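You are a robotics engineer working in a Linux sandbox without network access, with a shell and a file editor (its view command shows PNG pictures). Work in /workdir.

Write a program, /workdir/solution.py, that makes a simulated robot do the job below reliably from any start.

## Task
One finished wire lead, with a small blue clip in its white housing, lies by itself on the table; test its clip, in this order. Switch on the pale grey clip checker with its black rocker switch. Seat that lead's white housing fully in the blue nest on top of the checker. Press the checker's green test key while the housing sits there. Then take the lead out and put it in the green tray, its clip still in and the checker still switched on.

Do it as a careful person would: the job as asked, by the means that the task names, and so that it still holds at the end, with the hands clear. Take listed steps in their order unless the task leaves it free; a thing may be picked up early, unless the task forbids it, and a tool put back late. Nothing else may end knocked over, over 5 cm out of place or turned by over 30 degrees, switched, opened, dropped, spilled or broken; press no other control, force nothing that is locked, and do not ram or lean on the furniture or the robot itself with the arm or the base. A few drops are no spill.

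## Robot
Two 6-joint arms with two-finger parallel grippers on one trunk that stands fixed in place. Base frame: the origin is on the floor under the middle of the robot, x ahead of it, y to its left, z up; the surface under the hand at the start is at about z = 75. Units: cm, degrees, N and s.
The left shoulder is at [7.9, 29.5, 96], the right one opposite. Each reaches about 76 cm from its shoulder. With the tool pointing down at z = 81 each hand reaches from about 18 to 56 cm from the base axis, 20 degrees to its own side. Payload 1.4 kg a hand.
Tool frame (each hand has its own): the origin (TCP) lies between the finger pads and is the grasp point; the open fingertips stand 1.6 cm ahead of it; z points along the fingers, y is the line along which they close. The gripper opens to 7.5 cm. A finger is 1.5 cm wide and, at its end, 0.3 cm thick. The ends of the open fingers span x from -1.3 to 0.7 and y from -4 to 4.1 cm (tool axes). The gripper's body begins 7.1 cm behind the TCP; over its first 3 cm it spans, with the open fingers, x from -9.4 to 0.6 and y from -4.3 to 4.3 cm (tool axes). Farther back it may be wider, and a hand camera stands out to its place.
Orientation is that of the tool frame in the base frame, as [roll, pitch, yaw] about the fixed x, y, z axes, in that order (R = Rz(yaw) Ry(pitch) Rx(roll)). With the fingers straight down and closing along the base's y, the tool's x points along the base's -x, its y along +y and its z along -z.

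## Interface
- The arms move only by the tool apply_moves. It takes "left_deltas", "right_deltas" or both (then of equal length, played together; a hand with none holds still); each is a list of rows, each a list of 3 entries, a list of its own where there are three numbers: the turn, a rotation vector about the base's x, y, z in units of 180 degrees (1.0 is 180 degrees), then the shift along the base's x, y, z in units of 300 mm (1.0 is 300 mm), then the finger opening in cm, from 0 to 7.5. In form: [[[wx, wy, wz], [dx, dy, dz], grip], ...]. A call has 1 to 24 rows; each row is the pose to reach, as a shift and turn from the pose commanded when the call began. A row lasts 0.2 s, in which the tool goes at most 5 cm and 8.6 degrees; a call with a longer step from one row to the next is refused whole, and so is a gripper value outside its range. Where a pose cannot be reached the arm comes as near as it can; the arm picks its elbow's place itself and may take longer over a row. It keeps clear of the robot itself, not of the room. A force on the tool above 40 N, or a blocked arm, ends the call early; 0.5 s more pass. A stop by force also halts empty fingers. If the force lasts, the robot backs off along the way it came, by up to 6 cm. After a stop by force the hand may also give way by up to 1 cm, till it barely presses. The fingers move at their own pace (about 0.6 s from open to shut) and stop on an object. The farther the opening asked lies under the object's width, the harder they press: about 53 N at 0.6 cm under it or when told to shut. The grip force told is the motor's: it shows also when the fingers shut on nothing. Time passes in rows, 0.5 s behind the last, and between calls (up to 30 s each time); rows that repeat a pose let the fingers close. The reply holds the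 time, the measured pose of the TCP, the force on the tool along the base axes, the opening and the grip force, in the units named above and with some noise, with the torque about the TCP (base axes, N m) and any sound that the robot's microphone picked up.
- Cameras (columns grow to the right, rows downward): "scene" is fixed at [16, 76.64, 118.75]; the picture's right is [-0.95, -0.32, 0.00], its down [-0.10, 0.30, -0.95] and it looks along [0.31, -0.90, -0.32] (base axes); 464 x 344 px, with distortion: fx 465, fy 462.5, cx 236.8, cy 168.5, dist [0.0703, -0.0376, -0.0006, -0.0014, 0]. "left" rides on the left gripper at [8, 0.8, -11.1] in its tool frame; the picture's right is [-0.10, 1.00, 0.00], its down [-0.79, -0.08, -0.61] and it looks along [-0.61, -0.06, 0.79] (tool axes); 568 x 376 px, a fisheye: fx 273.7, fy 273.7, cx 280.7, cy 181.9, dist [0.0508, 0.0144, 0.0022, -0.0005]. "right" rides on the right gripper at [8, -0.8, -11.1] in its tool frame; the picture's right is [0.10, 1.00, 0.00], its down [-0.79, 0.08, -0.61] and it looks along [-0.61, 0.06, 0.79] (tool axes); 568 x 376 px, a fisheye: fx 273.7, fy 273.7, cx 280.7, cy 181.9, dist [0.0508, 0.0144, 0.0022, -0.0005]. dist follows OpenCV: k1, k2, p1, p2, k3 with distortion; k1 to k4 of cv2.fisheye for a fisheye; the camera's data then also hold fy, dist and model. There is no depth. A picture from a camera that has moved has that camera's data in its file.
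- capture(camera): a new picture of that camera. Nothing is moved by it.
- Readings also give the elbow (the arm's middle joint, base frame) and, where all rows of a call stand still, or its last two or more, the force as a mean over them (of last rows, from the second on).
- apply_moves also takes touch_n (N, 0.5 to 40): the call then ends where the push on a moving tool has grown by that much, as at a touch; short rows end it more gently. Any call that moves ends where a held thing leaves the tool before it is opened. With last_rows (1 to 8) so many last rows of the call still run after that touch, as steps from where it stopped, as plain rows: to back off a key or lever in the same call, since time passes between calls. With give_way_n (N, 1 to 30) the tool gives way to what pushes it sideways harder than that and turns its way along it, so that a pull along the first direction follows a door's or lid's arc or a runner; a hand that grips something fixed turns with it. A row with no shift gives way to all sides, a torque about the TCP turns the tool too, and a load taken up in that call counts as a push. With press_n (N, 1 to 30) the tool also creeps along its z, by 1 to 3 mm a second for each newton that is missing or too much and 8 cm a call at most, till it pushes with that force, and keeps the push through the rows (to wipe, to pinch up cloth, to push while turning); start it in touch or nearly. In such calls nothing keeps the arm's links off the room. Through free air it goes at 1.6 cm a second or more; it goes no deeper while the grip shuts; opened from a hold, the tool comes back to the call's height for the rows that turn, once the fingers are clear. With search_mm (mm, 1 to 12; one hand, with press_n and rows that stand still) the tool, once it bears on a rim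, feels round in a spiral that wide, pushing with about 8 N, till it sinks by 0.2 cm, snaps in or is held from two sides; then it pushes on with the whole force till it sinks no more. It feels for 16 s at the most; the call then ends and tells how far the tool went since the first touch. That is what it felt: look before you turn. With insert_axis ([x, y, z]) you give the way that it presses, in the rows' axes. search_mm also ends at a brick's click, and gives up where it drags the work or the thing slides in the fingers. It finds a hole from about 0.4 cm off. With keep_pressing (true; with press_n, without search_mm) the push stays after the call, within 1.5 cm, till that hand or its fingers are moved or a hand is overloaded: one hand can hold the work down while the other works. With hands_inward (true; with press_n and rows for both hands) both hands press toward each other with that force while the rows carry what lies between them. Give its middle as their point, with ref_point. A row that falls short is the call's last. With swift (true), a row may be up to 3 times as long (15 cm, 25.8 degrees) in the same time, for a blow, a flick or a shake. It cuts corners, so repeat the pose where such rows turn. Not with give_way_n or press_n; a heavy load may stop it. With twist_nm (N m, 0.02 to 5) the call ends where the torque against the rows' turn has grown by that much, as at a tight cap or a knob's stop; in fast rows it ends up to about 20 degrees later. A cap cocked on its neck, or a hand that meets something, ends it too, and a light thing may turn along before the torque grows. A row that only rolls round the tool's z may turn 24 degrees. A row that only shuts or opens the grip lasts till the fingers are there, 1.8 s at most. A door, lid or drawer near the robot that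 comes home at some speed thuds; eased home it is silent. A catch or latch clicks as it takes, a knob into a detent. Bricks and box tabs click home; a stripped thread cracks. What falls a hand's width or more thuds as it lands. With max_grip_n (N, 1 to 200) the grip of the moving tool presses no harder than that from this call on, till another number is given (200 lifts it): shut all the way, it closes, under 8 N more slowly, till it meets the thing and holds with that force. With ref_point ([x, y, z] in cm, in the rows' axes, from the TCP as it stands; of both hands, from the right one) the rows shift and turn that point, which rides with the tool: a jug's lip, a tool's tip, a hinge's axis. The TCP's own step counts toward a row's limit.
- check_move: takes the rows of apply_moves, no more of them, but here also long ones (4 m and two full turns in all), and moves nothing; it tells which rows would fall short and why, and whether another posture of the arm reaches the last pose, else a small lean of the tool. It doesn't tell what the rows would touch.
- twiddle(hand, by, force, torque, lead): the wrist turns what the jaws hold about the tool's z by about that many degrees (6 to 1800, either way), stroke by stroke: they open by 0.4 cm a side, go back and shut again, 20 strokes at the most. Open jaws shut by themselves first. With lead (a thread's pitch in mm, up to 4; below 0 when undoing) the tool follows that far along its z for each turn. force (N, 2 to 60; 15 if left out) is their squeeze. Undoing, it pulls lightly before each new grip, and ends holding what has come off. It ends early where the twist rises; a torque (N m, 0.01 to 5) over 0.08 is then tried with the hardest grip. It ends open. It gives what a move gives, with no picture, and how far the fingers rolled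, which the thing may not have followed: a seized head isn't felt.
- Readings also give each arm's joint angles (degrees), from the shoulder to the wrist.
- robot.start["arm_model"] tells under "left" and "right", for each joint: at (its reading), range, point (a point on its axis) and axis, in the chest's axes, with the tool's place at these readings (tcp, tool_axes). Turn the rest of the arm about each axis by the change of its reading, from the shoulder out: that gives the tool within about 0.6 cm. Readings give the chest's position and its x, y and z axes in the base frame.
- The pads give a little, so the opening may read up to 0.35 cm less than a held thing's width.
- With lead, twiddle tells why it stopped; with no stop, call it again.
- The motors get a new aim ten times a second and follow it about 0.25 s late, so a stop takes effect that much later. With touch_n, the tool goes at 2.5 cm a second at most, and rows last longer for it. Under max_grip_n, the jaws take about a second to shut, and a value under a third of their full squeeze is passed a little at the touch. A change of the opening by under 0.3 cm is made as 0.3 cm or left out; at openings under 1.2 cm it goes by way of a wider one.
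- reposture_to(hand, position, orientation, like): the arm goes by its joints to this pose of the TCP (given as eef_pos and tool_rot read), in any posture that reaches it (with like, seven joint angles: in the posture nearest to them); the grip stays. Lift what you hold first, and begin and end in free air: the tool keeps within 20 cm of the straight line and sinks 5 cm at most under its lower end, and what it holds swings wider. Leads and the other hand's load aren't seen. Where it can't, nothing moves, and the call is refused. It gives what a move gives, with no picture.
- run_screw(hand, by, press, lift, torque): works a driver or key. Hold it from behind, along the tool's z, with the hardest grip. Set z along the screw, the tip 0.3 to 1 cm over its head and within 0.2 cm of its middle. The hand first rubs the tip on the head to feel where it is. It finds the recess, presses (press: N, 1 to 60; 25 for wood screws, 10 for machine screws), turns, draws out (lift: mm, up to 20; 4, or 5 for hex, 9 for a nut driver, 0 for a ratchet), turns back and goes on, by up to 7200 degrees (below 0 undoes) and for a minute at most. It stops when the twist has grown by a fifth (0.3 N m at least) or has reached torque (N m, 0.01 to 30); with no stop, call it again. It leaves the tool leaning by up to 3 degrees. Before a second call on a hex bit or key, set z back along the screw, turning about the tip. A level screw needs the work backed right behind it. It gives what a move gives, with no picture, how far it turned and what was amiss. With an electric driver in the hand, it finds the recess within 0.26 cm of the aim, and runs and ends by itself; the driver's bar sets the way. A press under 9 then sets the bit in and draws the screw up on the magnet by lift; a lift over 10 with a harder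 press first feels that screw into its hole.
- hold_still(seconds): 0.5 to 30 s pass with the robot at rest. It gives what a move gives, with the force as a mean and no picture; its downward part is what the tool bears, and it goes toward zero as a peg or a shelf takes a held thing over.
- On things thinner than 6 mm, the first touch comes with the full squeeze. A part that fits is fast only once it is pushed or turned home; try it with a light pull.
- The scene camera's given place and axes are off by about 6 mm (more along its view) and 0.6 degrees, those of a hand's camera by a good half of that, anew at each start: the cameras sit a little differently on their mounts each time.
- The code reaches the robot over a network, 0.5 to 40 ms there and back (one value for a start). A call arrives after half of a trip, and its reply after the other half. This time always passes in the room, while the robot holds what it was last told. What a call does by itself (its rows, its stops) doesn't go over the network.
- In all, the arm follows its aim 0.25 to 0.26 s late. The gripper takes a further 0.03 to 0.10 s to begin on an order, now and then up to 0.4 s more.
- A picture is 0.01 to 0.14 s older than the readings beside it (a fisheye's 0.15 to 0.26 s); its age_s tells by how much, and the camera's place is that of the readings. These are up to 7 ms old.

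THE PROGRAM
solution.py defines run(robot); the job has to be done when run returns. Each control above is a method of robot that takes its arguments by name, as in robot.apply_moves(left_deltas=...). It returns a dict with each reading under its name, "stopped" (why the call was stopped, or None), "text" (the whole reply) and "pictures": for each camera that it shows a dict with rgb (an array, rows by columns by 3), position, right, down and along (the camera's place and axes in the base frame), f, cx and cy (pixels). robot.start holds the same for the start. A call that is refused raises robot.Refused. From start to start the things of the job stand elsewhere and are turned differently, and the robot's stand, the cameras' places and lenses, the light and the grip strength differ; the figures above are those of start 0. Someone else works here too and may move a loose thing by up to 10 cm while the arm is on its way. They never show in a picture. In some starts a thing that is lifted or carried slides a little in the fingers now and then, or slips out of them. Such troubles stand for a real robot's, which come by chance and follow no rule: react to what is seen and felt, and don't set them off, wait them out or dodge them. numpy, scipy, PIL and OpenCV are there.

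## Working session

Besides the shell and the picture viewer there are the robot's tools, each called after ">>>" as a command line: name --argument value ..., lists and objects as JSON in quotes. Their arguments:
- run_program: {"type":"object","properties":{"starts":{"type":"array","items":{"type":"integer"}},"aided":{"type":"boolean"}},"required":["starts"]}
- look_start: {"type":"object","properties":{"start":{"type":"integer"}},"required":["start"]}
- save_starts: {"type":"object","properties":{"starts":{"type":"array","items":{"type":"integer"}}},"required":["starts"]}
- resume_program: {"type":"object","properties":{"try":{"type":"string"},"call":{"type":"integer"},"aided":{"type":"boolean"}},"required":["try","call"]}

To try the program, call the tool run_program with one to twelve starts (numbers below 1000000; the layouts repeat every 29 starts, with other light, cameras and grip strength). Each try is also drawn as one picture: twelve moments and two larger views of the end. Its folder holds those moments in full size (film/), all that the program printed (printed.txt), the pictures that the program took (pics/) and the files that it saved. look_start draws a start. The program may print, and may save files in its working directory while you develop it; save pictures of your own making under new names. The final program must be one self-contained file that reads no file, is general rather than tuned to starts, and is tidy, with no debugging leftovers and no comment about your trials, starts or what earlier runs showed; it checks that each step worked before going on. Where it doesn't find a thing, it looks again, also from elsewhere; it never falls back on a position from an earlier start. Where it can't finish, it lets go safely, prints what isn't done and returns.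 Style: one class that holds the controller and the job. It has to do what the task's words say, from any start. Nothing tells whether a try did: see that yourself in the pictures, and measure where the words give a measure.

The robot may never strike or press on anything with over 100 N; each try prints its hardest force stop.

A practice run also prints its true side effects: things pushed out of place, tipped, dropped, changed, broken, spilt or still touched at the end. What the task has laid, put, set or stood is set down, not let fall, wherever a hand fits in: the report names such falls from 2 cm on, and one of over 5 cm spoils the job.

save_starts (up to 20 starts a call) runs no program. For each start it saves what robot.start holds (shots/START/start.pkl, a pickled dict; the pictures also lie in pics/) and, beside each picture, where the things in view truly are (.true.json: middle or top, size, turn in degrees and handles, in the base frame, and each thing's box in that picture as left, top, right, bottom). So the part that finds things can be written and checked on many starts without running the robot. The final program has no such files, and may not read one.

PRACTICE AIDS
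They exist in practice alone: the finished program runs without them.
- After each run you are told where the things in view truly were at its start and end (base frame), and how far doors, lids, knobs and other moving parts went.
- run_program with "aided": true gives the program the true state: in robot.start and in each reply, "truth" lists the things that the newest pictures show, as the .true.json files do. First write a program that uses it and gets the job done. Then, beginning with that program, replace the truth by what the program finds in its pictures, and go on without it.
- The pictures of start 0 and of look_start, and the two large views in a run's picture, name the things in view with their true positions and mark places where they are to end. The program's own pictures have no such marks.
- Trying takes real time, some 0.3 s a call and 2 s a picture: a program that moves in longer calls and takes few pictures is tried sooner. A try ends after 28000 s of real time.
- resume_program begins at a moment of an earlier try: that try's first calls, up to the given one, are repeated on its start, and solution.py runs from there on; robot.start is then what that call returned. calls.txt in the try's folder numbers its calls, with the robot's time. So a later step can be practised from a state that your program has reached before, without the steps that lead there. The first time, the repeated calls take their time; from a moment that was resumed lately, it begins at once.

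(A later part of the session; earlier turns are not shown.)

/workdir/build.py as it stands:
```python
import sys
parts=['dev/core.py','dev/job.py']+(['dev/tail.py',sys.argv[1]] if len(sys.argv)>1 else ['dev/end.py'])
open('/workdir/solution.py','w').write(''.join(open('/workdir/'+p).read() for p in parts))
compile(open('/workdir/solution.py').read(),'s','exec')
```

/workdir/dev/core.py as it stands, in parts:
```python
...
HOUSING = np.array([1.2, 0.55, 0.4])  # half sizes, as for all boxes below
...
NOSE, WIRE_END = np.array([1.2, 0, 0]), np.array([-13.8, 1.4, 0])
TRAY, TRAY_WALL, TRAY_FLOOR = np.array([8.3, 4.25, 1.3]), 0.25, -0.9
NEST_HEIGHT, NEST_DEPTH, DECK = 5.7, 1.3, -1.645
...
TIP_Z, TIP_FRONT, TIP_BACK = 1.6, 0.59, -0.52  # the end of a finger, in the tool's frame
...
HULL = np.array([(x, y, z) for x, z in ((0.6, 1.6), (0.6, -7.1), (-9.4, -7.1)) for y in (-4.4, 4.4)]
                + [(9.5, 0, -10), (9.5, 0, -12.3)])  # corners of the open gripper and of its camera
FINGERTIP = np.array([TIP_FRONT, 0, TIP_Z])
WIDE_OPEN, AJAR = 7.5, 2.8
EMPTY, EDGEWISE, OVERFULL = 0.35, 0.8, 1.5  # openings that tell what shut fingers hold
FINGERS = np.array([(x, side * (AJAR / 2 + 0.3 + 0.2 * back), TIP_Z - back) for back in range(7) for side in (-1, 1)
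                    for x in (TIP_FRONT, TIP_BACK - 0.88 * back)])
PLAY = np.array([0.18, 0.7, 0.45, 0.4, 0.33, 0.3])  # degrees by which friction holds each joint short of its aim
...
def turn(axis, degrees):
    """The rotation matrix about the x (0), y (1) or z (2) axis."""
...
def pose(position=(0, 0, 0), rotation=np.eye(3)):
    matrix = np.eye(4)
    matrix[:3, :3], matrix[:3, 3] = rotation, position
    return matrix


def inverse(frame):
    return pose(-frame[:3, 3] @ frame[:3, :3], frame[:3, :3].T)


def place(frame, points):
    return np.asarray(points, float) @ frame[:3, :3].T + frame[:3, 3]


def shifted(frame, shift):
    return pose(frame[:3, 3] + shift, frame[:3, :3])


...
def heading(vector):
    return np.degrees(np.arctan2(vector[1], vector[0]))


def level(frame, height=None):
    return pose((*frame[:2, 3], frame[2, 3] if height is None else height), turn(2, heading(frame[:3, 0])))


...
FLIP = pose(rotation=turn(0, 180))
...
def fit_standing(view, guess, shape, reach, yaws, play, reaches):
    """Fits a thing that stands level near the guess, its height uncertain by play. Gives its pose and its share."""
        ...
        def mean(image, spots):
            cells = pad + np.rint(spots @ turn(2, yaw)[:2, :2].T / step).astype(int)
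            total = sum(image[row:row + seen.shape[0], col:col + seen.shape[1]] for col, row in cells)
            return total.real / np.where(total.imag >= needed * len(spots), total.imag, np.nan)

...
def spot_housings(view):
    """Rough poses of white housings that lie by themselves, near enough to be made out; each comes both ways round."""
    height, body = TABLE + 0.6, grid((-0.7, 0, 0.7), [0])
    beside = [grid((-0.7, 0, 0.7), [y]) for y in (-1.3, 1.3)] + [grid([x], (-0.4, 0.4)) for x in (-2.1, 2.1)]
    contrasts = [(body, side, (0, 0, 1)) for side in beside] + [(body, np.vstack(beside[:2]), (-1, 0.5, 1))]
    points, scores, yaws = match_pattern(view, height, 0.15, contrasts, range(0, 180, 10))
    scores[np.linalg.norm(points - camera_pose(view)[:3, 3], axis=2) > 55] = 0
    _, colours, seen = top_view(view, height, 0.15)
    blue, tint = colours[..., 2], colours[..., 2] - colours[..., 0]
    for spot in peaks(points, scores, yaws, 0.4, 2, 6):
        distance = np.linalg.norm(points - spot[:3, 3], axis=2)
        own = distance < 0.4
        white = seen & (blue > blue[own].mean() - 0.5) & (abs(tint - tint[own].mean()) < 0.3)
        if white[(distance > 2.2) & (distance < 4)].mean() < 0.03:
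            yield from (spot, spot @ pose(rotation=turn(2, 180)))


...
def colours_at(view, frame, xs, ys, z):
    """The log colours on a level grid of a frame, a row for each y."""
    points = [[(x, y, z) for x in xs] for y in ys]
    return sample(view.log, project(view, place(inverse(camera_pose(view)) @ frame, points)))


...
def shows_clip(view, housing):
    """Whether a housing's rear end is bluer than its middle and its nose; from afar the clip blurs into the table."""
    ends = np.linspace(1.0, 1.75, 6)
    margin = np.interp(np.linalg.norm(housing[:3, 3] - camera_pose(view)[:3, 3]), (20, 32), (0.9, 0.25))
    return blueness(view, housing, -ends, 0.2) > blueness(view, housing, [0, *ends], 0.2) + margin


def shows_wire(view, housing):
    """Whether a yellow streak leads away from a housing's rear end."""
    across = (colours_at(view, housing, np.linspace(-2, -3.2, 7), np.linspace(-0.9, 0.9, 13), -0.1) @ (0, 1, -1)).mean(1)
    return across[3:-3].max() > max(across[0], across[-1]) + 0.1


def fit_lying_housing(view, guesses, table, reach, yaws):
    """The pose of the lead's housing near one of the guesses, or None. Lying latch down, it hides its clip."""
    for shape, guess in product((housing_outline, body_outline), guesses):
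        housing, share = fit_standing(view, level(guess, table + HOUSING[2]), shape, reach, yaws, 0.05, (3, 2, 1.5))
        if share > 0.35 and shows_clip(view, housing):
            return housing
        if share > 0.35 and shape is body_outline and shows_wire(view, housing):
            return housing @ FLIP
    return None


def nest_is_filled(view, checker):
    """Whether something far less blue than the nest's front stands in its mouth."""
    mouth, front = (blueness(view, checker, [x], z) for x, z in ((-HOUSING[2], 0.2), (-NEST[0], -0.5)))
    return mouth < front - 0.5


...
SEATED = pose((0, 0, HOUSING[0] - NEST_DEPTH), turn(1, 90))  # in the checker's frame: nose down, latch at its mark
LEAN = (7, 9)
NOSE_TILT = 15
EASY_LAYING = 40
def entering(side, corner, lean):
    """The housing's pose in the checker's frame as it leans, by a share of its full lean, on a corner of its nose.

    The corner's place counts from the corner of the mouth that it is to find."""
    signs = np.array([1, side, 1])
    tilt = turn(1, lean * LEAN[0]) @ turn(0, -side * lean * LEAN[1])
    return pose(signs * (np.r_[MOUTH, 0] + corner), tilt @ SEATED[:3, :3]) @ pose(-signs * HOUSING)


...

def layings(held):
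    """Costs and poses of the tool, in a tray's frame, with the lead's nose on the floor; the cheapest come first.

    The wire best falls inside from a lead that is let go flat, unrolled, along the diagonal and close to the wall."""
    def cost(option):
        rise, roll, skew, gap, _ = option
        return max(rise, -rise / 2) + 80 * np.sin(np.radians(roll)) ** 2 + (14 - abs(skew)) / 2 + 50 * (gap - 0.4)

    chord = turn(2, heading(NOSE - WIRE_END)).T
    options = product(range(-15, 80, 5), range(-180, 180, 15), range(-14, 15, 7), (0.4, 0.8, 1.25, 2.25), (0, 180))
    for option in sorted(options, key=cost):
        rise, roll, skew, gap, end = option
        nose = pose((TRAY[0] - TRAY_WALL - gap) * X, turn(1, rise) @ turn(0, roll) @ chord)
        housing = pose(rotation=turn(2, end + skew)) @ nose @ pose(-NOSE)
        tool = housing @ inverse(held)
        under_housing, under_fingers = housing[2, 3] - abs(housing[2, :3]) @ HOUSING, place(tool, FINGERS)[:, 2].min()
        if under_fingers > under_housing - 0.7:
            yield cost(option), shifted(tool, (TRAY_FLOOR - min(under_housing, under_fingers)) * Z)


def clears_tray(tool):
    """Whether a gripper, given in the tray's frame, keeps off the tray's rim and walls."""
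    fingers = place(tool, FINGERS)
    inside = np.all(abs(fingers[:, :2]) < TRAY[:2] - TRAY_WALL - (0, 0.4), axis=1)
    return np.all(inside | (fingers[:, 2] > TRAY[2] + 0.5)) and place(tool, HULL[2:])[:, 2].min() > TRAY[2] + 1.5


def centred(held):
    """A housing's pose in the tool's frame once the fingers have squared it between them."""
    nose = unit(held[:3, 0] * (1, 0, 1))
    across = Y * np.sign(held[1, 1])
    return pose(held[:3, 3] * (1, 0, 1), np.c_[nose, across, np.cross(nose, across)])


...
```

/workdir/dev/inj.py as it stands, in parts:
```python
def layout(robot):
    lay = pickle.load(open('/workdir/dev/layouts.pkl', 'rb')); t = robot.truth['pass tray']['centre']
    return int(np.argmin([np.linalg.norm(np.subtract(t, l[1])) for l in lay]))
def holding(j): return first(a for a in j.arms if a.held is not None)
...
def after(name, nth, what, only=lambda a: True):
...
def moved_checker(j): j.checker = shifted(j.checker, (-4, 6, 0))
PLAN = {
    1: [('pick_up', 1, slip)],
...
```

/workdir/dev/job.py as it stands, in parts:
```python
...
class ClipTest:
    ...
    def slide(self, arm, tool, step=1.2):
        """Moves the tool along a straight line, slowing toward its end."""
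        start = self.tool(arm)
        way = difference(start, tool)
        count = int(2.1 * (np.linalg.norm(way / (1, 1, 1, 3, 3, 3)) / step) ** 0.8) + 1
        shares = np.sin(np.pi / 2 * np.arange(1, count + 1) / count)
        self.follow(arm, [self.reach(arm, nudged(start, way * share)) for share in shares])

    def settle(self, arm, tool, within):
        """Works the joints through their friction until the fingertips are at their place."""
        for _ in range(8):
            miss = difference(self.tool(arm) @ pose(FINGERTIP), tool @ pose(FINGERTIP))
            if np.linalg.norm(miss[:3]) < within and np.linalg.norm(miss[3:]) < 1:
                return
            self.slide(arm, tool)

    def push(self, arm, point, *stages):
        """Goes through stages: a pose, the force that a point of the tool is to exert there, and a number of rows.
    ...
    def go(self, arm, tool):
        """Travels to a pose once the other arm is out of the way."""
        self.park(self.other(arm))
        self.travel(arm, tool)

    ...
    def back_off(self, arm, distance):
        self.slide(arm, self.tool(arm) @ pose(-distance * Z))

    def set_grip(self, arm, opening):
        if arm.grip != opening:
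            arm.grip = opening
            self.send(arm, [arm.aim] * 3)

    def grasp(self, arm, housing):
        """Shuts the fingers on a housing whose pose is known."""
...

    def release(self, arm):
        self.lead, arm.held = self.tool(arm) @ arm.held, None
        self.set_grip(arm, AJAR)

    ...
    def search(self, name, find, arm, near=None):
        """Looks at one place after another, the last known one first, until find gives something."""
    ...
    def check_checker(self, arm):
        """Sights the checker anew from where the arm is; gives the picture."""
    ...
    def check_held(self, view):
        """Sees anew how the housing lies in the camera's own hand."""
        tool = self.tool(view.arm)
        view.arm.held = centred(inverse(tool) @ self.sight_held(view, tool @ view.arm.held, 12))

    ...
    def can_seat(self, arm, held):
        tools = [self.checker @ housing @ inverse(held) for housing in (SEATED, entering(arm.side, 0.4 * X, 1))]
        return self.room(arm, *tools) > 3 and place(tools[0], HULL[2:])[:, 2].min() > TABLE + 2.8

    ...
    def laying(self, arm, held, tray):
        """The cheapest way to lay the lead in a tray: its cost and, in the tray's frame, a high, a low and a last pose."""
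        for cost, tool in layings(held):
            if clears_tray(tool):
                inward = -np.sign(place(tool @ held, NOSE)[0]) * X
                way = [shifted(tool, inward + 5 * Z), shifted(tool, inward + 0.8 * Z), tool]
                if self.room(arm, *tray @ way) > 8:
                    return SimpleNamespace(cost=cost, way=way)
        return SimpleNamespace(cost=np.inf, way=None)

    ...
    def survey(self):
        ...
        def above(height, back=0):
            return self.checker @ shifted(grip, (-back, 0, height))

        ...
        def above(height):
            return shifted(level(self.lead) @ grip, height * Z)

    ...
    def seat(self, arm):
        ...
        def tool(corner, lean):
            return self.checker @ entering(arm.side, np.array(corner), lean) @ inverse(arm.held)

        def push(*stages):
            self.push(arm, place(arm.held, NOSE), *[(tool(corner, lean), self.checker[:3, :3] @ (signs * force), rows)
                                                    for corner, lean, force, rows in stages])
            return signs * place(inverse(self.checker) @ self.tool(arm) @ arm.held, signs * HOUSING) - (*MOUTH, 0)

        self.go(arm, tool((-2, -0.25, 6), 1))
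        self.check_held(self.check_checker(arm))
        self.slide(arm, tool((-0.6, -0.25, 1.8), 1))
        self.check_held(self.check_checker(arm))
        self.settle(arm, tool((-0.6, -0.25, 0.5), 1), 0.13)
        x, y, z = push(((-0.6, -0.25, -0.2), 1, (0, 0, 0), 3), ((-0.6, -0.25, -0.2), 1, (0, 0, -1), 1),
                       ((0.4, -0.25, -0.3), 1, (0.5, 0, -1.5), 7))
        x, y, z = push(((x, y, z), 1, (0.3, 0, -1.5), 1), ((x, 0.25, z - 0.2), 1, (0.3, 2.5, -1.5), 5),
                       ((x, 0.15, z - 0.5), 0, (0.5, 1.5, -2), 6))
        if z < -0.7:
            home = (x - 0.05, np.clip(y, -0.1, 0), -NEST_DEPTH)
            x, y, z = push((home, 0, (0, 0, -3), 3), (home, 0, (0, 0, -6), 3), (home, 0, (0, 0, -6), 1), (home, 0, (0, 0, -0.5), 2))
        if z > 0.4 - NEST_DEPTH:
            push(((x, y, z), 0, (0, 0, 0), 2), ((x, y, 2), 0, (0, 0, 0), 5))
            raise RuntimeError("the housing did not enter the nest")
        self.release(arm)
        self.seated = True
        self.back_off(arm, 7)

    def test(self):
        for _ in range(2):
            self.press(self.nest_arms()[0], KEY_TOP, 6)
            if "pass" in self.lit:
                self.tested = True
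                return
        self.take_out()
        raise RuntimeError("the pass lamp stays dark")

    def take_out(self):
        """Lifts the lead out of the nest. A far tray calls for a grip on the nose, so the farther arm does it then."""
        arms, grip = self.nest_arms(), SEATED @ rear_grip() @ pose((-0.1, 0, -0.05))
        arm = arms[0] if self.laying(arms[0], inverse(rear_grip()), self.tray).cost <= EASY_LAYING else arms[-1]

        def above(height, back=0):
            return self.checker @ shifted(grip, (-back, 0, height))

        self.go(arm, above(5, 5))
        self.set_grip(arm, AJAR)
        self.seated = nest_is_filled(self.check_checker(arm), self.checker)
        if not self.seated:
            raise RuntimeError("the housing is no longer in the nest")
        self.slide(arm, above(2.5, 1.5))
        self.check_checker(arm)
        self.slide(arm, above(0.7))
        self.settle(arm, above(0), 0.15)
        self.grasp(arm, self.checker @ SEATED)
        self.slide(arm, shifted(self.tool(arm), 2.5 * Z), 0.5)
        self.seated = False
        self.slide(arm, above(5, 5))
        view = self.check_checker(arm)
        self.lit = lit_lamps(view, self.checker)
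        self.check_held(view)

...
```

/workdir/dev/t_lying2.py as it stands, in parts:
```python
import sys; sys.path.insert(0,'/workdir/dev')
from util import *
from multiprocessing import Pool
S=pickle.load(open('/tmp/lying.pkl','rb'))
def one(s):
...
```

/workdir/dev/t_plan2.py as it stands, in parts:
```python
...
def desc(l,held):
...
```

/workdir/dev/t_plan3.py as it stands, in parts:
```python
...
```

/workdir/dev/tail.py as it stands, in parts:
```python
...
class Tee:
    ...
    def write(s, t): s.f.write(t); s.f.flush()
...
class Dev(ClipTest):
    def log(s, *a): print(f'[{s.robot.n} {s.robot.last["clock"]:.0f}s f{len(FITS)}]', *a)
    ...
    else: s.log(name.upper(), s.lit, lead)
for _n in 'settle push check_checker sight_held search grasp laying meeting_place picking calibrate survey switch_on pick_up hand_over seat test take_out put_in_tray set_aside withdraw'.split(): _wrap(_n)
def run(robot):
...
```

```bash
cd /workdir && python3 - <<'E'
p='/workdir/dev/core.py'; s=open(p).read()
s=s.replace("WIDE_OPEN, AJAR = 7.5, 2.8","WIDE_OPEN, AJAR, SLACK = 7.5, 2.8, 2.0")
s=s.replace("side * (AJAR / 2 + 0.3 + 0.2 * back)","side * (SLACK / 2 + 0.3 + 0.2 * back)")
s=s.replace("TRAY[:2] - TRAY_WALL - (0, 0.4)","TRAY[:2] - TRAY_WALL + (0.05, -0.4)")
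open(p,'w').write(s)
E
python3 build.py; python3 dev/t_plan2.py; python3 dev/t_plan3.py
```

```text
0l 50: 50/174 -7.4,1.9 N 11: -6/14 -7.6,0.9 | 1l 35: 35/176 7.4,-1.9 N 5: -10/-1 7.4,-1.9 | 2l 10: 10/179 -7.4,-1.9 | 3r - N 46: -2/-30 -7.2,0.9 | 4l 5: 5/180 -7.4,1.9 | 5l 25: 19/163 7.4,-1.9 | 6l 5: 5/180 7.4,-1.9 | 7l 5: 5/180 7.4,-1.9 | 8l 15: 11/-166 7.4,1.9 | 9l 30: 30/177 7.4,-1.9 N 5: -10/-1 7.4,-1.9 | 10l 10: 10/179 -7.4,-1.9 | 11l 5: 5/180 7.4,-1.9 | 12l 20: 20/178 -7.4,1.9 | 13l 20: 16/-166 7.4,1.9 | 14l 5: 5/180 -7.4,1.9 | 15l 35: 35/176 -7.4,1.9 N 5: -10/-1 -7.4,1.9 | 16l 5: 5/180 7.4,-1.9 | 17l 5: 5/180 7.4,1.9 | 18l 30: 30/177 7.4,-1.9 N 5: -10/-1 7.4,-1.9 | 19l 5: 5/180 -7.4,1.9 | 20l 5: 5/180 7.4,-1.9 | 21l 60: 60/171 7.4,-1.9 N 34: 10/1 7.2,-0.9 | 22l 40: 40/176 -7.4,1.9 N 5: -10/-1 -7.4,1.9 | 23l 10: 10/179 7.4,-1.9 | 24l 45: 28/-152 7.4,1.9 N 6: -5/-0 7.6,-0.9 | 25l 5: 5/180 -7.4,-1.9 | 26l 20: 14/164 7.4,-1.9 | 27l 15: 11/-166 -7.4,-1.9 | 28l 35: 35/176 -7.4,1.9 N 5: -10/-1 -7.4,1.9
3 20 3/-30 [-7.4 -1.9  0.1] room 15 margins [-0.04 -0.87]
3 22 -2/-30 [-7.4 -1.9  0.1] room 8 margins [ 0.06 -0.85]
3 23 3/-30 [-7.6 -0.9  0.1] room 17 margins [-0.11  0.06]
3 25 8/-29 [-7.4 -1.9  0.1] room 20 margins [-0.15 -0.9 ]
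3 26 -2/-30 [-7.6 -0.9  0.1] room 12 margins [0.   0.07]
3 27 3/-30 [-7.6  0.   0.1] room 18 margins [-0.25  1.05]
3 28 8/-29 [-7.6 -0.9  0.1] room 21 margins [-0.21  0.04]
3 29 -2/-30 [-7.6  0.   0.1] room 14 margins [-0.14  1.05]
3 30 13/-29 [-7.4 -1.9  0.1] room 24 margins [-0.24 -1.66]
21 5 -1/15 [ 7.4 -1.9 -0.2] room 7 margins [-0.08 -0.42]
21 9 -1/15 [ 7.6 -0.9 -0.2] room 9 margins [-0.24  0.56]
21 10 4/15 [ 7.4 -1.9 -0.2] room 16 margins [-0.24 -0.46]
21 20 -3/30 [ 7.4 -1.9  0.1] room 16 margins [ 0.21 -0.83]
21 22 -8/29 [ 7.4 -1.9  0.1] room 8 margins [ 0.32 -0.8 ]
21 23 -3/30 [ 7.6 -0.9  0.1] room 19 margins [-0.19  0.15]
21 25 2/30 [ 7.4 -1.9  0.1] room 21 margins [ 0.11 -0.85]
21 25 -1/15 [ 7.  -1.8 -0.2] room 5 margins [ 0.31 -0.32]
21 26 -8/29 [ 7.6 -0.9  0.1] room 13 margins [-0.08 -0.17]
```

```bash
cd /workdir && python3 - <<'E'
p='/workdir/dev/core.py'; s=open(p).read()
a=s.index("def layings(held):"); b=s.index("def centred(held):")
s=s[:a]+'''def layings(held):
    """Costs and poses of the tool, in a tray's frame, with the housing on the floor and the gripper clear of the tray.

    The wire best falls inside from a lead that is let go flat, unrolled, along the diagonal and close to the wall."""
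    chord, room = turn(2, heading(NOSE - WIRE_END)).T, TRAY[:2] - TRAY_WALL - (0, 0.4)
    for rise, roll, skew in product(range(-15, 80, 5), range(-180, 180, 15), range(-14, 15, 7)):
        nose = pose((room[0] - 0.4) * X, turn(1, rise) @ turn(0, roll) @ chord)
        housing = pose(rotation=turn(2, skew)) @ nose @ pose(-NOSE)
        tool = housing @ inverse(held)
        under_housing, under_fingers = housing[2, 3] - abs(housing[2, :3]) @ HOUSING, place(tool, FINGERS)[:, 2].min()
        tool = shifted(tool, (TRAY_FLOOR - min(under_housing, under_fingers)) * Z)
        if under_fingers > under_housing - 0.7 and place(tool, HULL[2:])[:, 2].min() > TRAY[2] + 1.5:
            inside = np.array([point[:2] for point in place(tool, FINGERS) if point[2] < TRAY[2] + 0.4] + [(0, 0)])
            away = np.minimum(room - inside.max(0), 0) + np.maximum(-room - inside.min(0), 0)
            cost = max(rise, -rise / 2) + 80 * np.sin(np.radians(roll)) ** 2 + (14 - abs(skew)) / 2 + abs(away) @ (50, 10)
            for end in (0, 180):
                yield cost, pose(rotation=turn(2, end)) @ shifted(tool, (*away, 0))


'''+s[b:]
s=s.replace("""for back in range(7) for side in (-1, 1)
                    for x in (TIP_FRONT, TIP_BACK - 0.88 * back)])""","""for back in np.arange(0, 6, 0.25)
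                    for side in (-1, 1) for x in (TIP_FRONT, TIP_BACK - 0.88 * back)])""")
a=s.index("def shows_wire("); b=s.index("def nest_is_filled(")
s=s[:a]+'''def shows_wire(view, housing):
    """Whether a yellow streak leads away from a housing's rear end, straight or bent."""
    rears = [housing @ pose(-NOSE, turn(2, bend)) for bend in range(-40, 41, 10)]
    across = np.array([colours_at(view, rear, np.linspace(-0.8, -2, 7), np.linspace(-0.9, 0.9, 13), -0.1) for rear in rears])
    yellow = across.mean(2) @ (0, 1, -1)
    return np.any(yellow[:, 3:-3].max(1) > yellow[:, [0, -1]].max(1) + 0.1)


def fit_lying_housing(view, guesses, table, reach, yaws):
    """The pose of the lead's housing near one of the guesses, or None. Lying latch down, it hides its clip."""
    for shape, guess in product((housing_outline, body_outline), guesses):
        housing, share = fit_standing(view, level(guess, table + HOUSING[2]), shape, reach, yaws, 0.05, (3, 2, 1.5))
        if share > 0.35 and shows_wire(view, housing):
            if shows_clip(view, housing):
                return housing
            if shape is body_outline:
                return housing @ FLIP
    return None


'''+s[b:]
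s=s.replace("axis=2) > 55] = 0","axis=2) > 45] = 0")
open(p,'w').write(s)
p='/workdir/dev/job.py'; s=open(p).read()
old=s[s.index("        for cost, tool in layings(held):"):s.index("        return SimpleNamespace(cost=np.inf")]
s=s.replace(old,'''        for cost, tool in sorted(layings(held), key=lambda option: option[0]):
            inward = -np.sign(place(tool @ held, NOSE)[0]) * X
            way = [shifted(tool, inward + 5 * Z), shifted(tool, inward + 0.8 * Z), tool]
            if self.room(arm, *tray @ way) > 8:
                return SimpleNamespace(cost=cost, way=way)
''')
s=s.replace('''    def release(self, arm):
        self.lead, arm.held = self.tool(arm) @ arm.held, None
        self.set_grip(arm, AJAR)''','''    def release(self, arm, opening=AJAR):
        self.lead, arm.held = self.tool(arm) @ arm.held, None
        self.set_grip(arm, opening)''')
s=s.replace('''        self.release(arm)
        self.slide(arm, shifted(low, 4 * Z))''','''        self.release(arm, SLACK)
        self.slide(arm, shifted(low, 4 * Z))''')
open(p,'w').write(s)
E
python3 build.py; time python3 dev/t_plan2.py; python3 dev/t_lying2.py
```

```text
0l 50: 50/174 -7.4,1.9 N 13: -6/14 -7.6,0.9 | 1l 35: 35/176 7.4,-1.9 N 5: -10/-1 7.4,-1.9 | 2l 10: 10/179 -7.4,-1.9 | 3r - N 33: -2/-30 -7.6,-0.4 | 4l 5: 5/180 -7.4,1.9 | 5l 25: 19/163 7.4,-1.9 | 6l 5: 5/180 7.4,-1.9 | 7l 5: 5/180 7.4,-1.9 | 8l 15: 11/-166 7.4,1.9 | 9l 30: 30/177 7.4,-1.9 N 5: -10/-1 7.4,-1.9 | 10l 10: 10/179 -7.4,-1.9 | 11l 5: 5/180 7.4,-1.9 | 12l 20: 20/178 -7.4,1.9 | 13l 20: 16/-166 7.4,1.9 | 14l 5: 5/180 -7.4,1.9 | 15l 35: 35/176 -7.4,1.9 N 5: -10/-1 -7.4,1.9 | 16l 5: 5/180 7.4,-1.9 | 17l 5: 5/180 7.4,1.9 | 18l 30: 30/177 7.4,-1.9 N 5: -10/-1 7.4,-1.9 | 19l 5: 5/180 -7.4,1.9 | 20l 5: 5/180 7.4,-1.9 | 21l 60: 60/171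 7.4,-1.9 N 18: -1/15 7.4,-0.9 | 22l 40: 40/176 -7.4,1.9 N 5: -10/-1 -7.4,1.9 | 23l 10: 10/179 7.4,-1.9 | 24l 45: 28/-152 7.4,1.9 N 8: -5/-0 7.3,-1.8 | 25l 5: 5/180 -7.4,-1.9 | 26l 20: 14/164 7.4,-1.9 | 27l 15: 11/-166 -7.4,-1.9 | 28l 35: 35/176 -7.4,1.9 N 5: -10/-1 -7.4,1.9
Counter({('up_near', 'up'): 119, ('up_far', 'up'): 35, ('tray', 'up'): 33, ('down_near', 'down'): 8, ('down_far', 'down'): 2, ('up_far', 'none'): 1}) 0.8032693862915039
[('up_far', '020_start222222', 48, 'none')]
real	0m3.920s
user	0m7.088s
sys	0m0.100s
```

```bash
cd /workdir && python3 - <<'E'
import glob,re,numpy as np
out=[]
for f in sorted(glob.glob('runs/0[12][0-9]_*/log.txt')):
    if int(f[5:8])<18 or f[5:8]=='022': continue
    L=open(f).read().split('\n')
    for i,l in enumerate(L):
        if '] SEAT' in l:
            p=[np.array(re.search(r'pushed \[([^\]]*)\]',x).group(1).split(),float) for x in L[i-3:i] if 'pushed' in x]
            if len(p)==3: out.append(np.concatenate(p))
A=np.array(out); np.set_printoptions(precision=2,suppress=True,linewidth=200)
print(len(A)); print(np.percentile(A,[0,5,50,95,100],axis=0)); print(np.sort(A[:,5])[-8:])
E
grep -l "did not enter" runs/0[12]*/log.txt
```

```text
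51
[[ 0.19 -0.34 -0.25  0.05 -0.17 -1.44 -0.07 -0.31 -1.4 ]
 [ 0.25 -0.33 -0.21  0.13 -0.14 -1.37  0.08 -0.2  -1.35]
 [ 0.33 -0.25 -0.13  0.23  0.14 -1.25  0.21 -0.07 -1.24]
 [ 0.41  0.29 -0.06  0.36  0.24 -1.06  0.33  0.17 -1.15]
 [ 0.43  0.36  0.02  0.41  0.37 -0.99  0.39  0.26 -1.1 ]]
[-1.15 -1.12 -1.12 -1.11 -1.08 -1.04 -1.   -0.99]
runs/017_start5/log.txt
runs/022_start2/log.txt
runs/022_start28/log.txt
runs/024_start7/log.txt
```

```bash
cd /workdir && python3 - <<'E'
p='/workdir/dev/core.py'; s=open(p).read()
s=s.replace("LEAN = (7, 9)\n","LEANING, UPRIGHT = (7, 9), (0, 0)\nROCKING = (8, 0), (16, 0), (-8, 0), (-16, 0)\n")
s=s.replace("as it leans, by a share of its full lean, on a corner of its nose.","as it leans, forward and sideways, on a corner of its nose.")
s=s.replace("tilt = turn(1, lean * LEAN[0]) @ turn(0, -side * lean * LEAN[1])","tilt = turn(1, lean[0]) @ turn(0, -side * lean[1])")
open(p,'w').write(s)
p='/workdir/dev/job.py'; s=open(p).read()
s=s.replace("entering(arm.side, 0.4 * X, 1)","entering(arm.side, 0.4 * X, LEANING)")
a=s.index("        self.go(arm, tool((-2, -0.25, 6), 1))"); b=s.index("    def test(self):")
s=s[:a]+'''        self.go(arm, tool((-2, -0.25, 6), LEANING))
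        self.check_held(self.check_checker(arm))
        self.slide(arm, tool((-0.6, -0.25, 1.8), LEANING))
        self.check_held(self.check_checker(arm))
        self.settle(arm, tool((-0.6, -0.25, 0.5), LEANING), 0.13)
        x, y, z = push(((-0.6, -0.25, -0.2), LEANING, (0, 0, 0), 3), ((-0.6, -0.25, -0.2), LEANING, (0, 0, -1), 1),
                       ((0.4, -0.25, -0.3), LEANING, (0.5, 0, -1.5), 7))
        x, y, z = push(((x, y, z), LEANING, (0.3, 0, -1.5), 1), ((x, 0.25, z - 0.2), LEANING, (0.3, 2.5, -1.5), 5),
                       ((x, 0.15, z - 0.5), UPRIGHT, (0.5, 1.5, -2), 6))
        lean = UPRIGHT
        for rocked in ROCKING:  # frees a housing that is cocked in the mouth
            if 0.4 - NEST_DEPTH < z < -0.4:
                lean = rocked
                x, y, z = push(((x, np.clip(y, -0.1, 0.1), z - 0.4), lean, (0, 0, -2), 6))
        if z < 0.4 - NEST_DEPTH:
            home = (x - 0.05, np.clip(y, -0.1, 0), -NEST_DEPTH)
            x, y, z = push(*[(home, lean, (0, 0, -force), rows) for force, rows in ((3, 3), (6, 3), (6, 1), (0.5, 2))])
        if z > 0.4 - NEST_DEPTH:
            push(((x, y, z), UPRIGHT, (0, 0, 0), 5))
            self.lift_out(arm)
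            raise RuntimeError("the housing did not enter the nest")
        self.release(arm)
        self.seated = True
        self.back_off(arm, 7)

    def lift_out(self, arm):
        """Draws the housing up out of the nest. Where it sticks, a fresh grip frees it, so the checker isn't dragged."""
        for retries in (2, 1, 0):
            start = self.tool(arm)
            self.slide(arm, shifted(start, 2.5 * Z), 0.5)
            self.seated = self.tool(arm)[2, 3] < start[2, 3] + 1.5
            if not self.seated:
                return
            self.slide(arm, start)
            self.release(arm)
            if retries:
                self.grasp(arm, self.lead)
        raise RuntimeError("the housing sticks in the nest")

'''+s[b:]
s=s.replace('''        self.slide(arm, shifted(self.tool(arm), 2.5 * Z), 0.5)
        self.seated = False
        self.slide(arm, above(5, 5))''','''        self.lift_out(arm)
        self.slide(arm, above(5, 5))''')
open(p,'w').write(s)
p='/workdir/dev/inj.py'; s=open(p).read()
a=s.index("PLAN = {")
s=s[:a]+'''def turned(d):
    def turned(j): a = holding(j); a.held = centred(a.held @ pose((-0.6, 0, 0)) @ pose(rotation=turn(1, d)) @ pose((0.6, 0, 0)))
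    return turned
def norock(j): globals()['ROCKING'] = ()
def rock(j): globals()['ROCKING'] = (8, 0), (16, 0), (-8, 0), (-16, 0)
class Stop(Exception): pass
def stop(j): raise Stop
PLAN = {
    2: [('sight_held', 1, slip)],
    7: [('hand_over', 1, turned(6)), ('test', 1, stop)],
    1: [('hand_over', 1, turned(11)), ('test', 1, stop)],
    4: [('hand_over', 1, turned(17)), ('test', 1, stop)],
    5: [('hand_over', 1, turned(-8)), ('test', 1, stop)],
    6: [('hand_over', 1, turned(-15)), ('test', 1, stop)],
    8: [('hand_over', 1, turned(7)), ('hand_over', 1, norock), ('lift_out', 1, rock), ('test', 1, stop)],
}
def experiment(robot):
    j = Dev(robot); j.survey()
    for p in PLAN.get(layout(robot), []): after(*p)
    try: j.run()
    except Stop: pass
    j.log('END', j.in_tray)
'''
open(p,'w').write(s)
E
sed -i "s/set_aside withdraw'.split()/set_aside withdraw lift_out'.split()/" dev/tail.py
python3 build.py dev/inj.py; cat summ.py
```

```text
import sys,glob,re
for d in sorted(glob.glob(f'/workdir/runs/{sys.argv[1]}_*'),key=lambda s:int(s.split('start')[-1])):
    out=[]
    for l in open(d+'/log.txt'):
        m=re.match(r'\[(\d+) (\d+)s f\d+\] ([A-Z_]+)',l)
        if m and m[3]!='WITHDRAW': out.append(f'{m[3].lower()}@{m[1]}')
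        elif l.startswith(('Trouble','INJ','Trying','STOPPED','Traceback','Not done')): out.append('<'+l.strip().replace('Trouble: ','')[:60]+'>')
        elif l.startswith('real'): out.append(l.strip())
        if m and m[3]=='END': out.append(l.split()[-1]+' '+m[2]+'s')
    print(d.split('_')[-1],' '.join(out))
```

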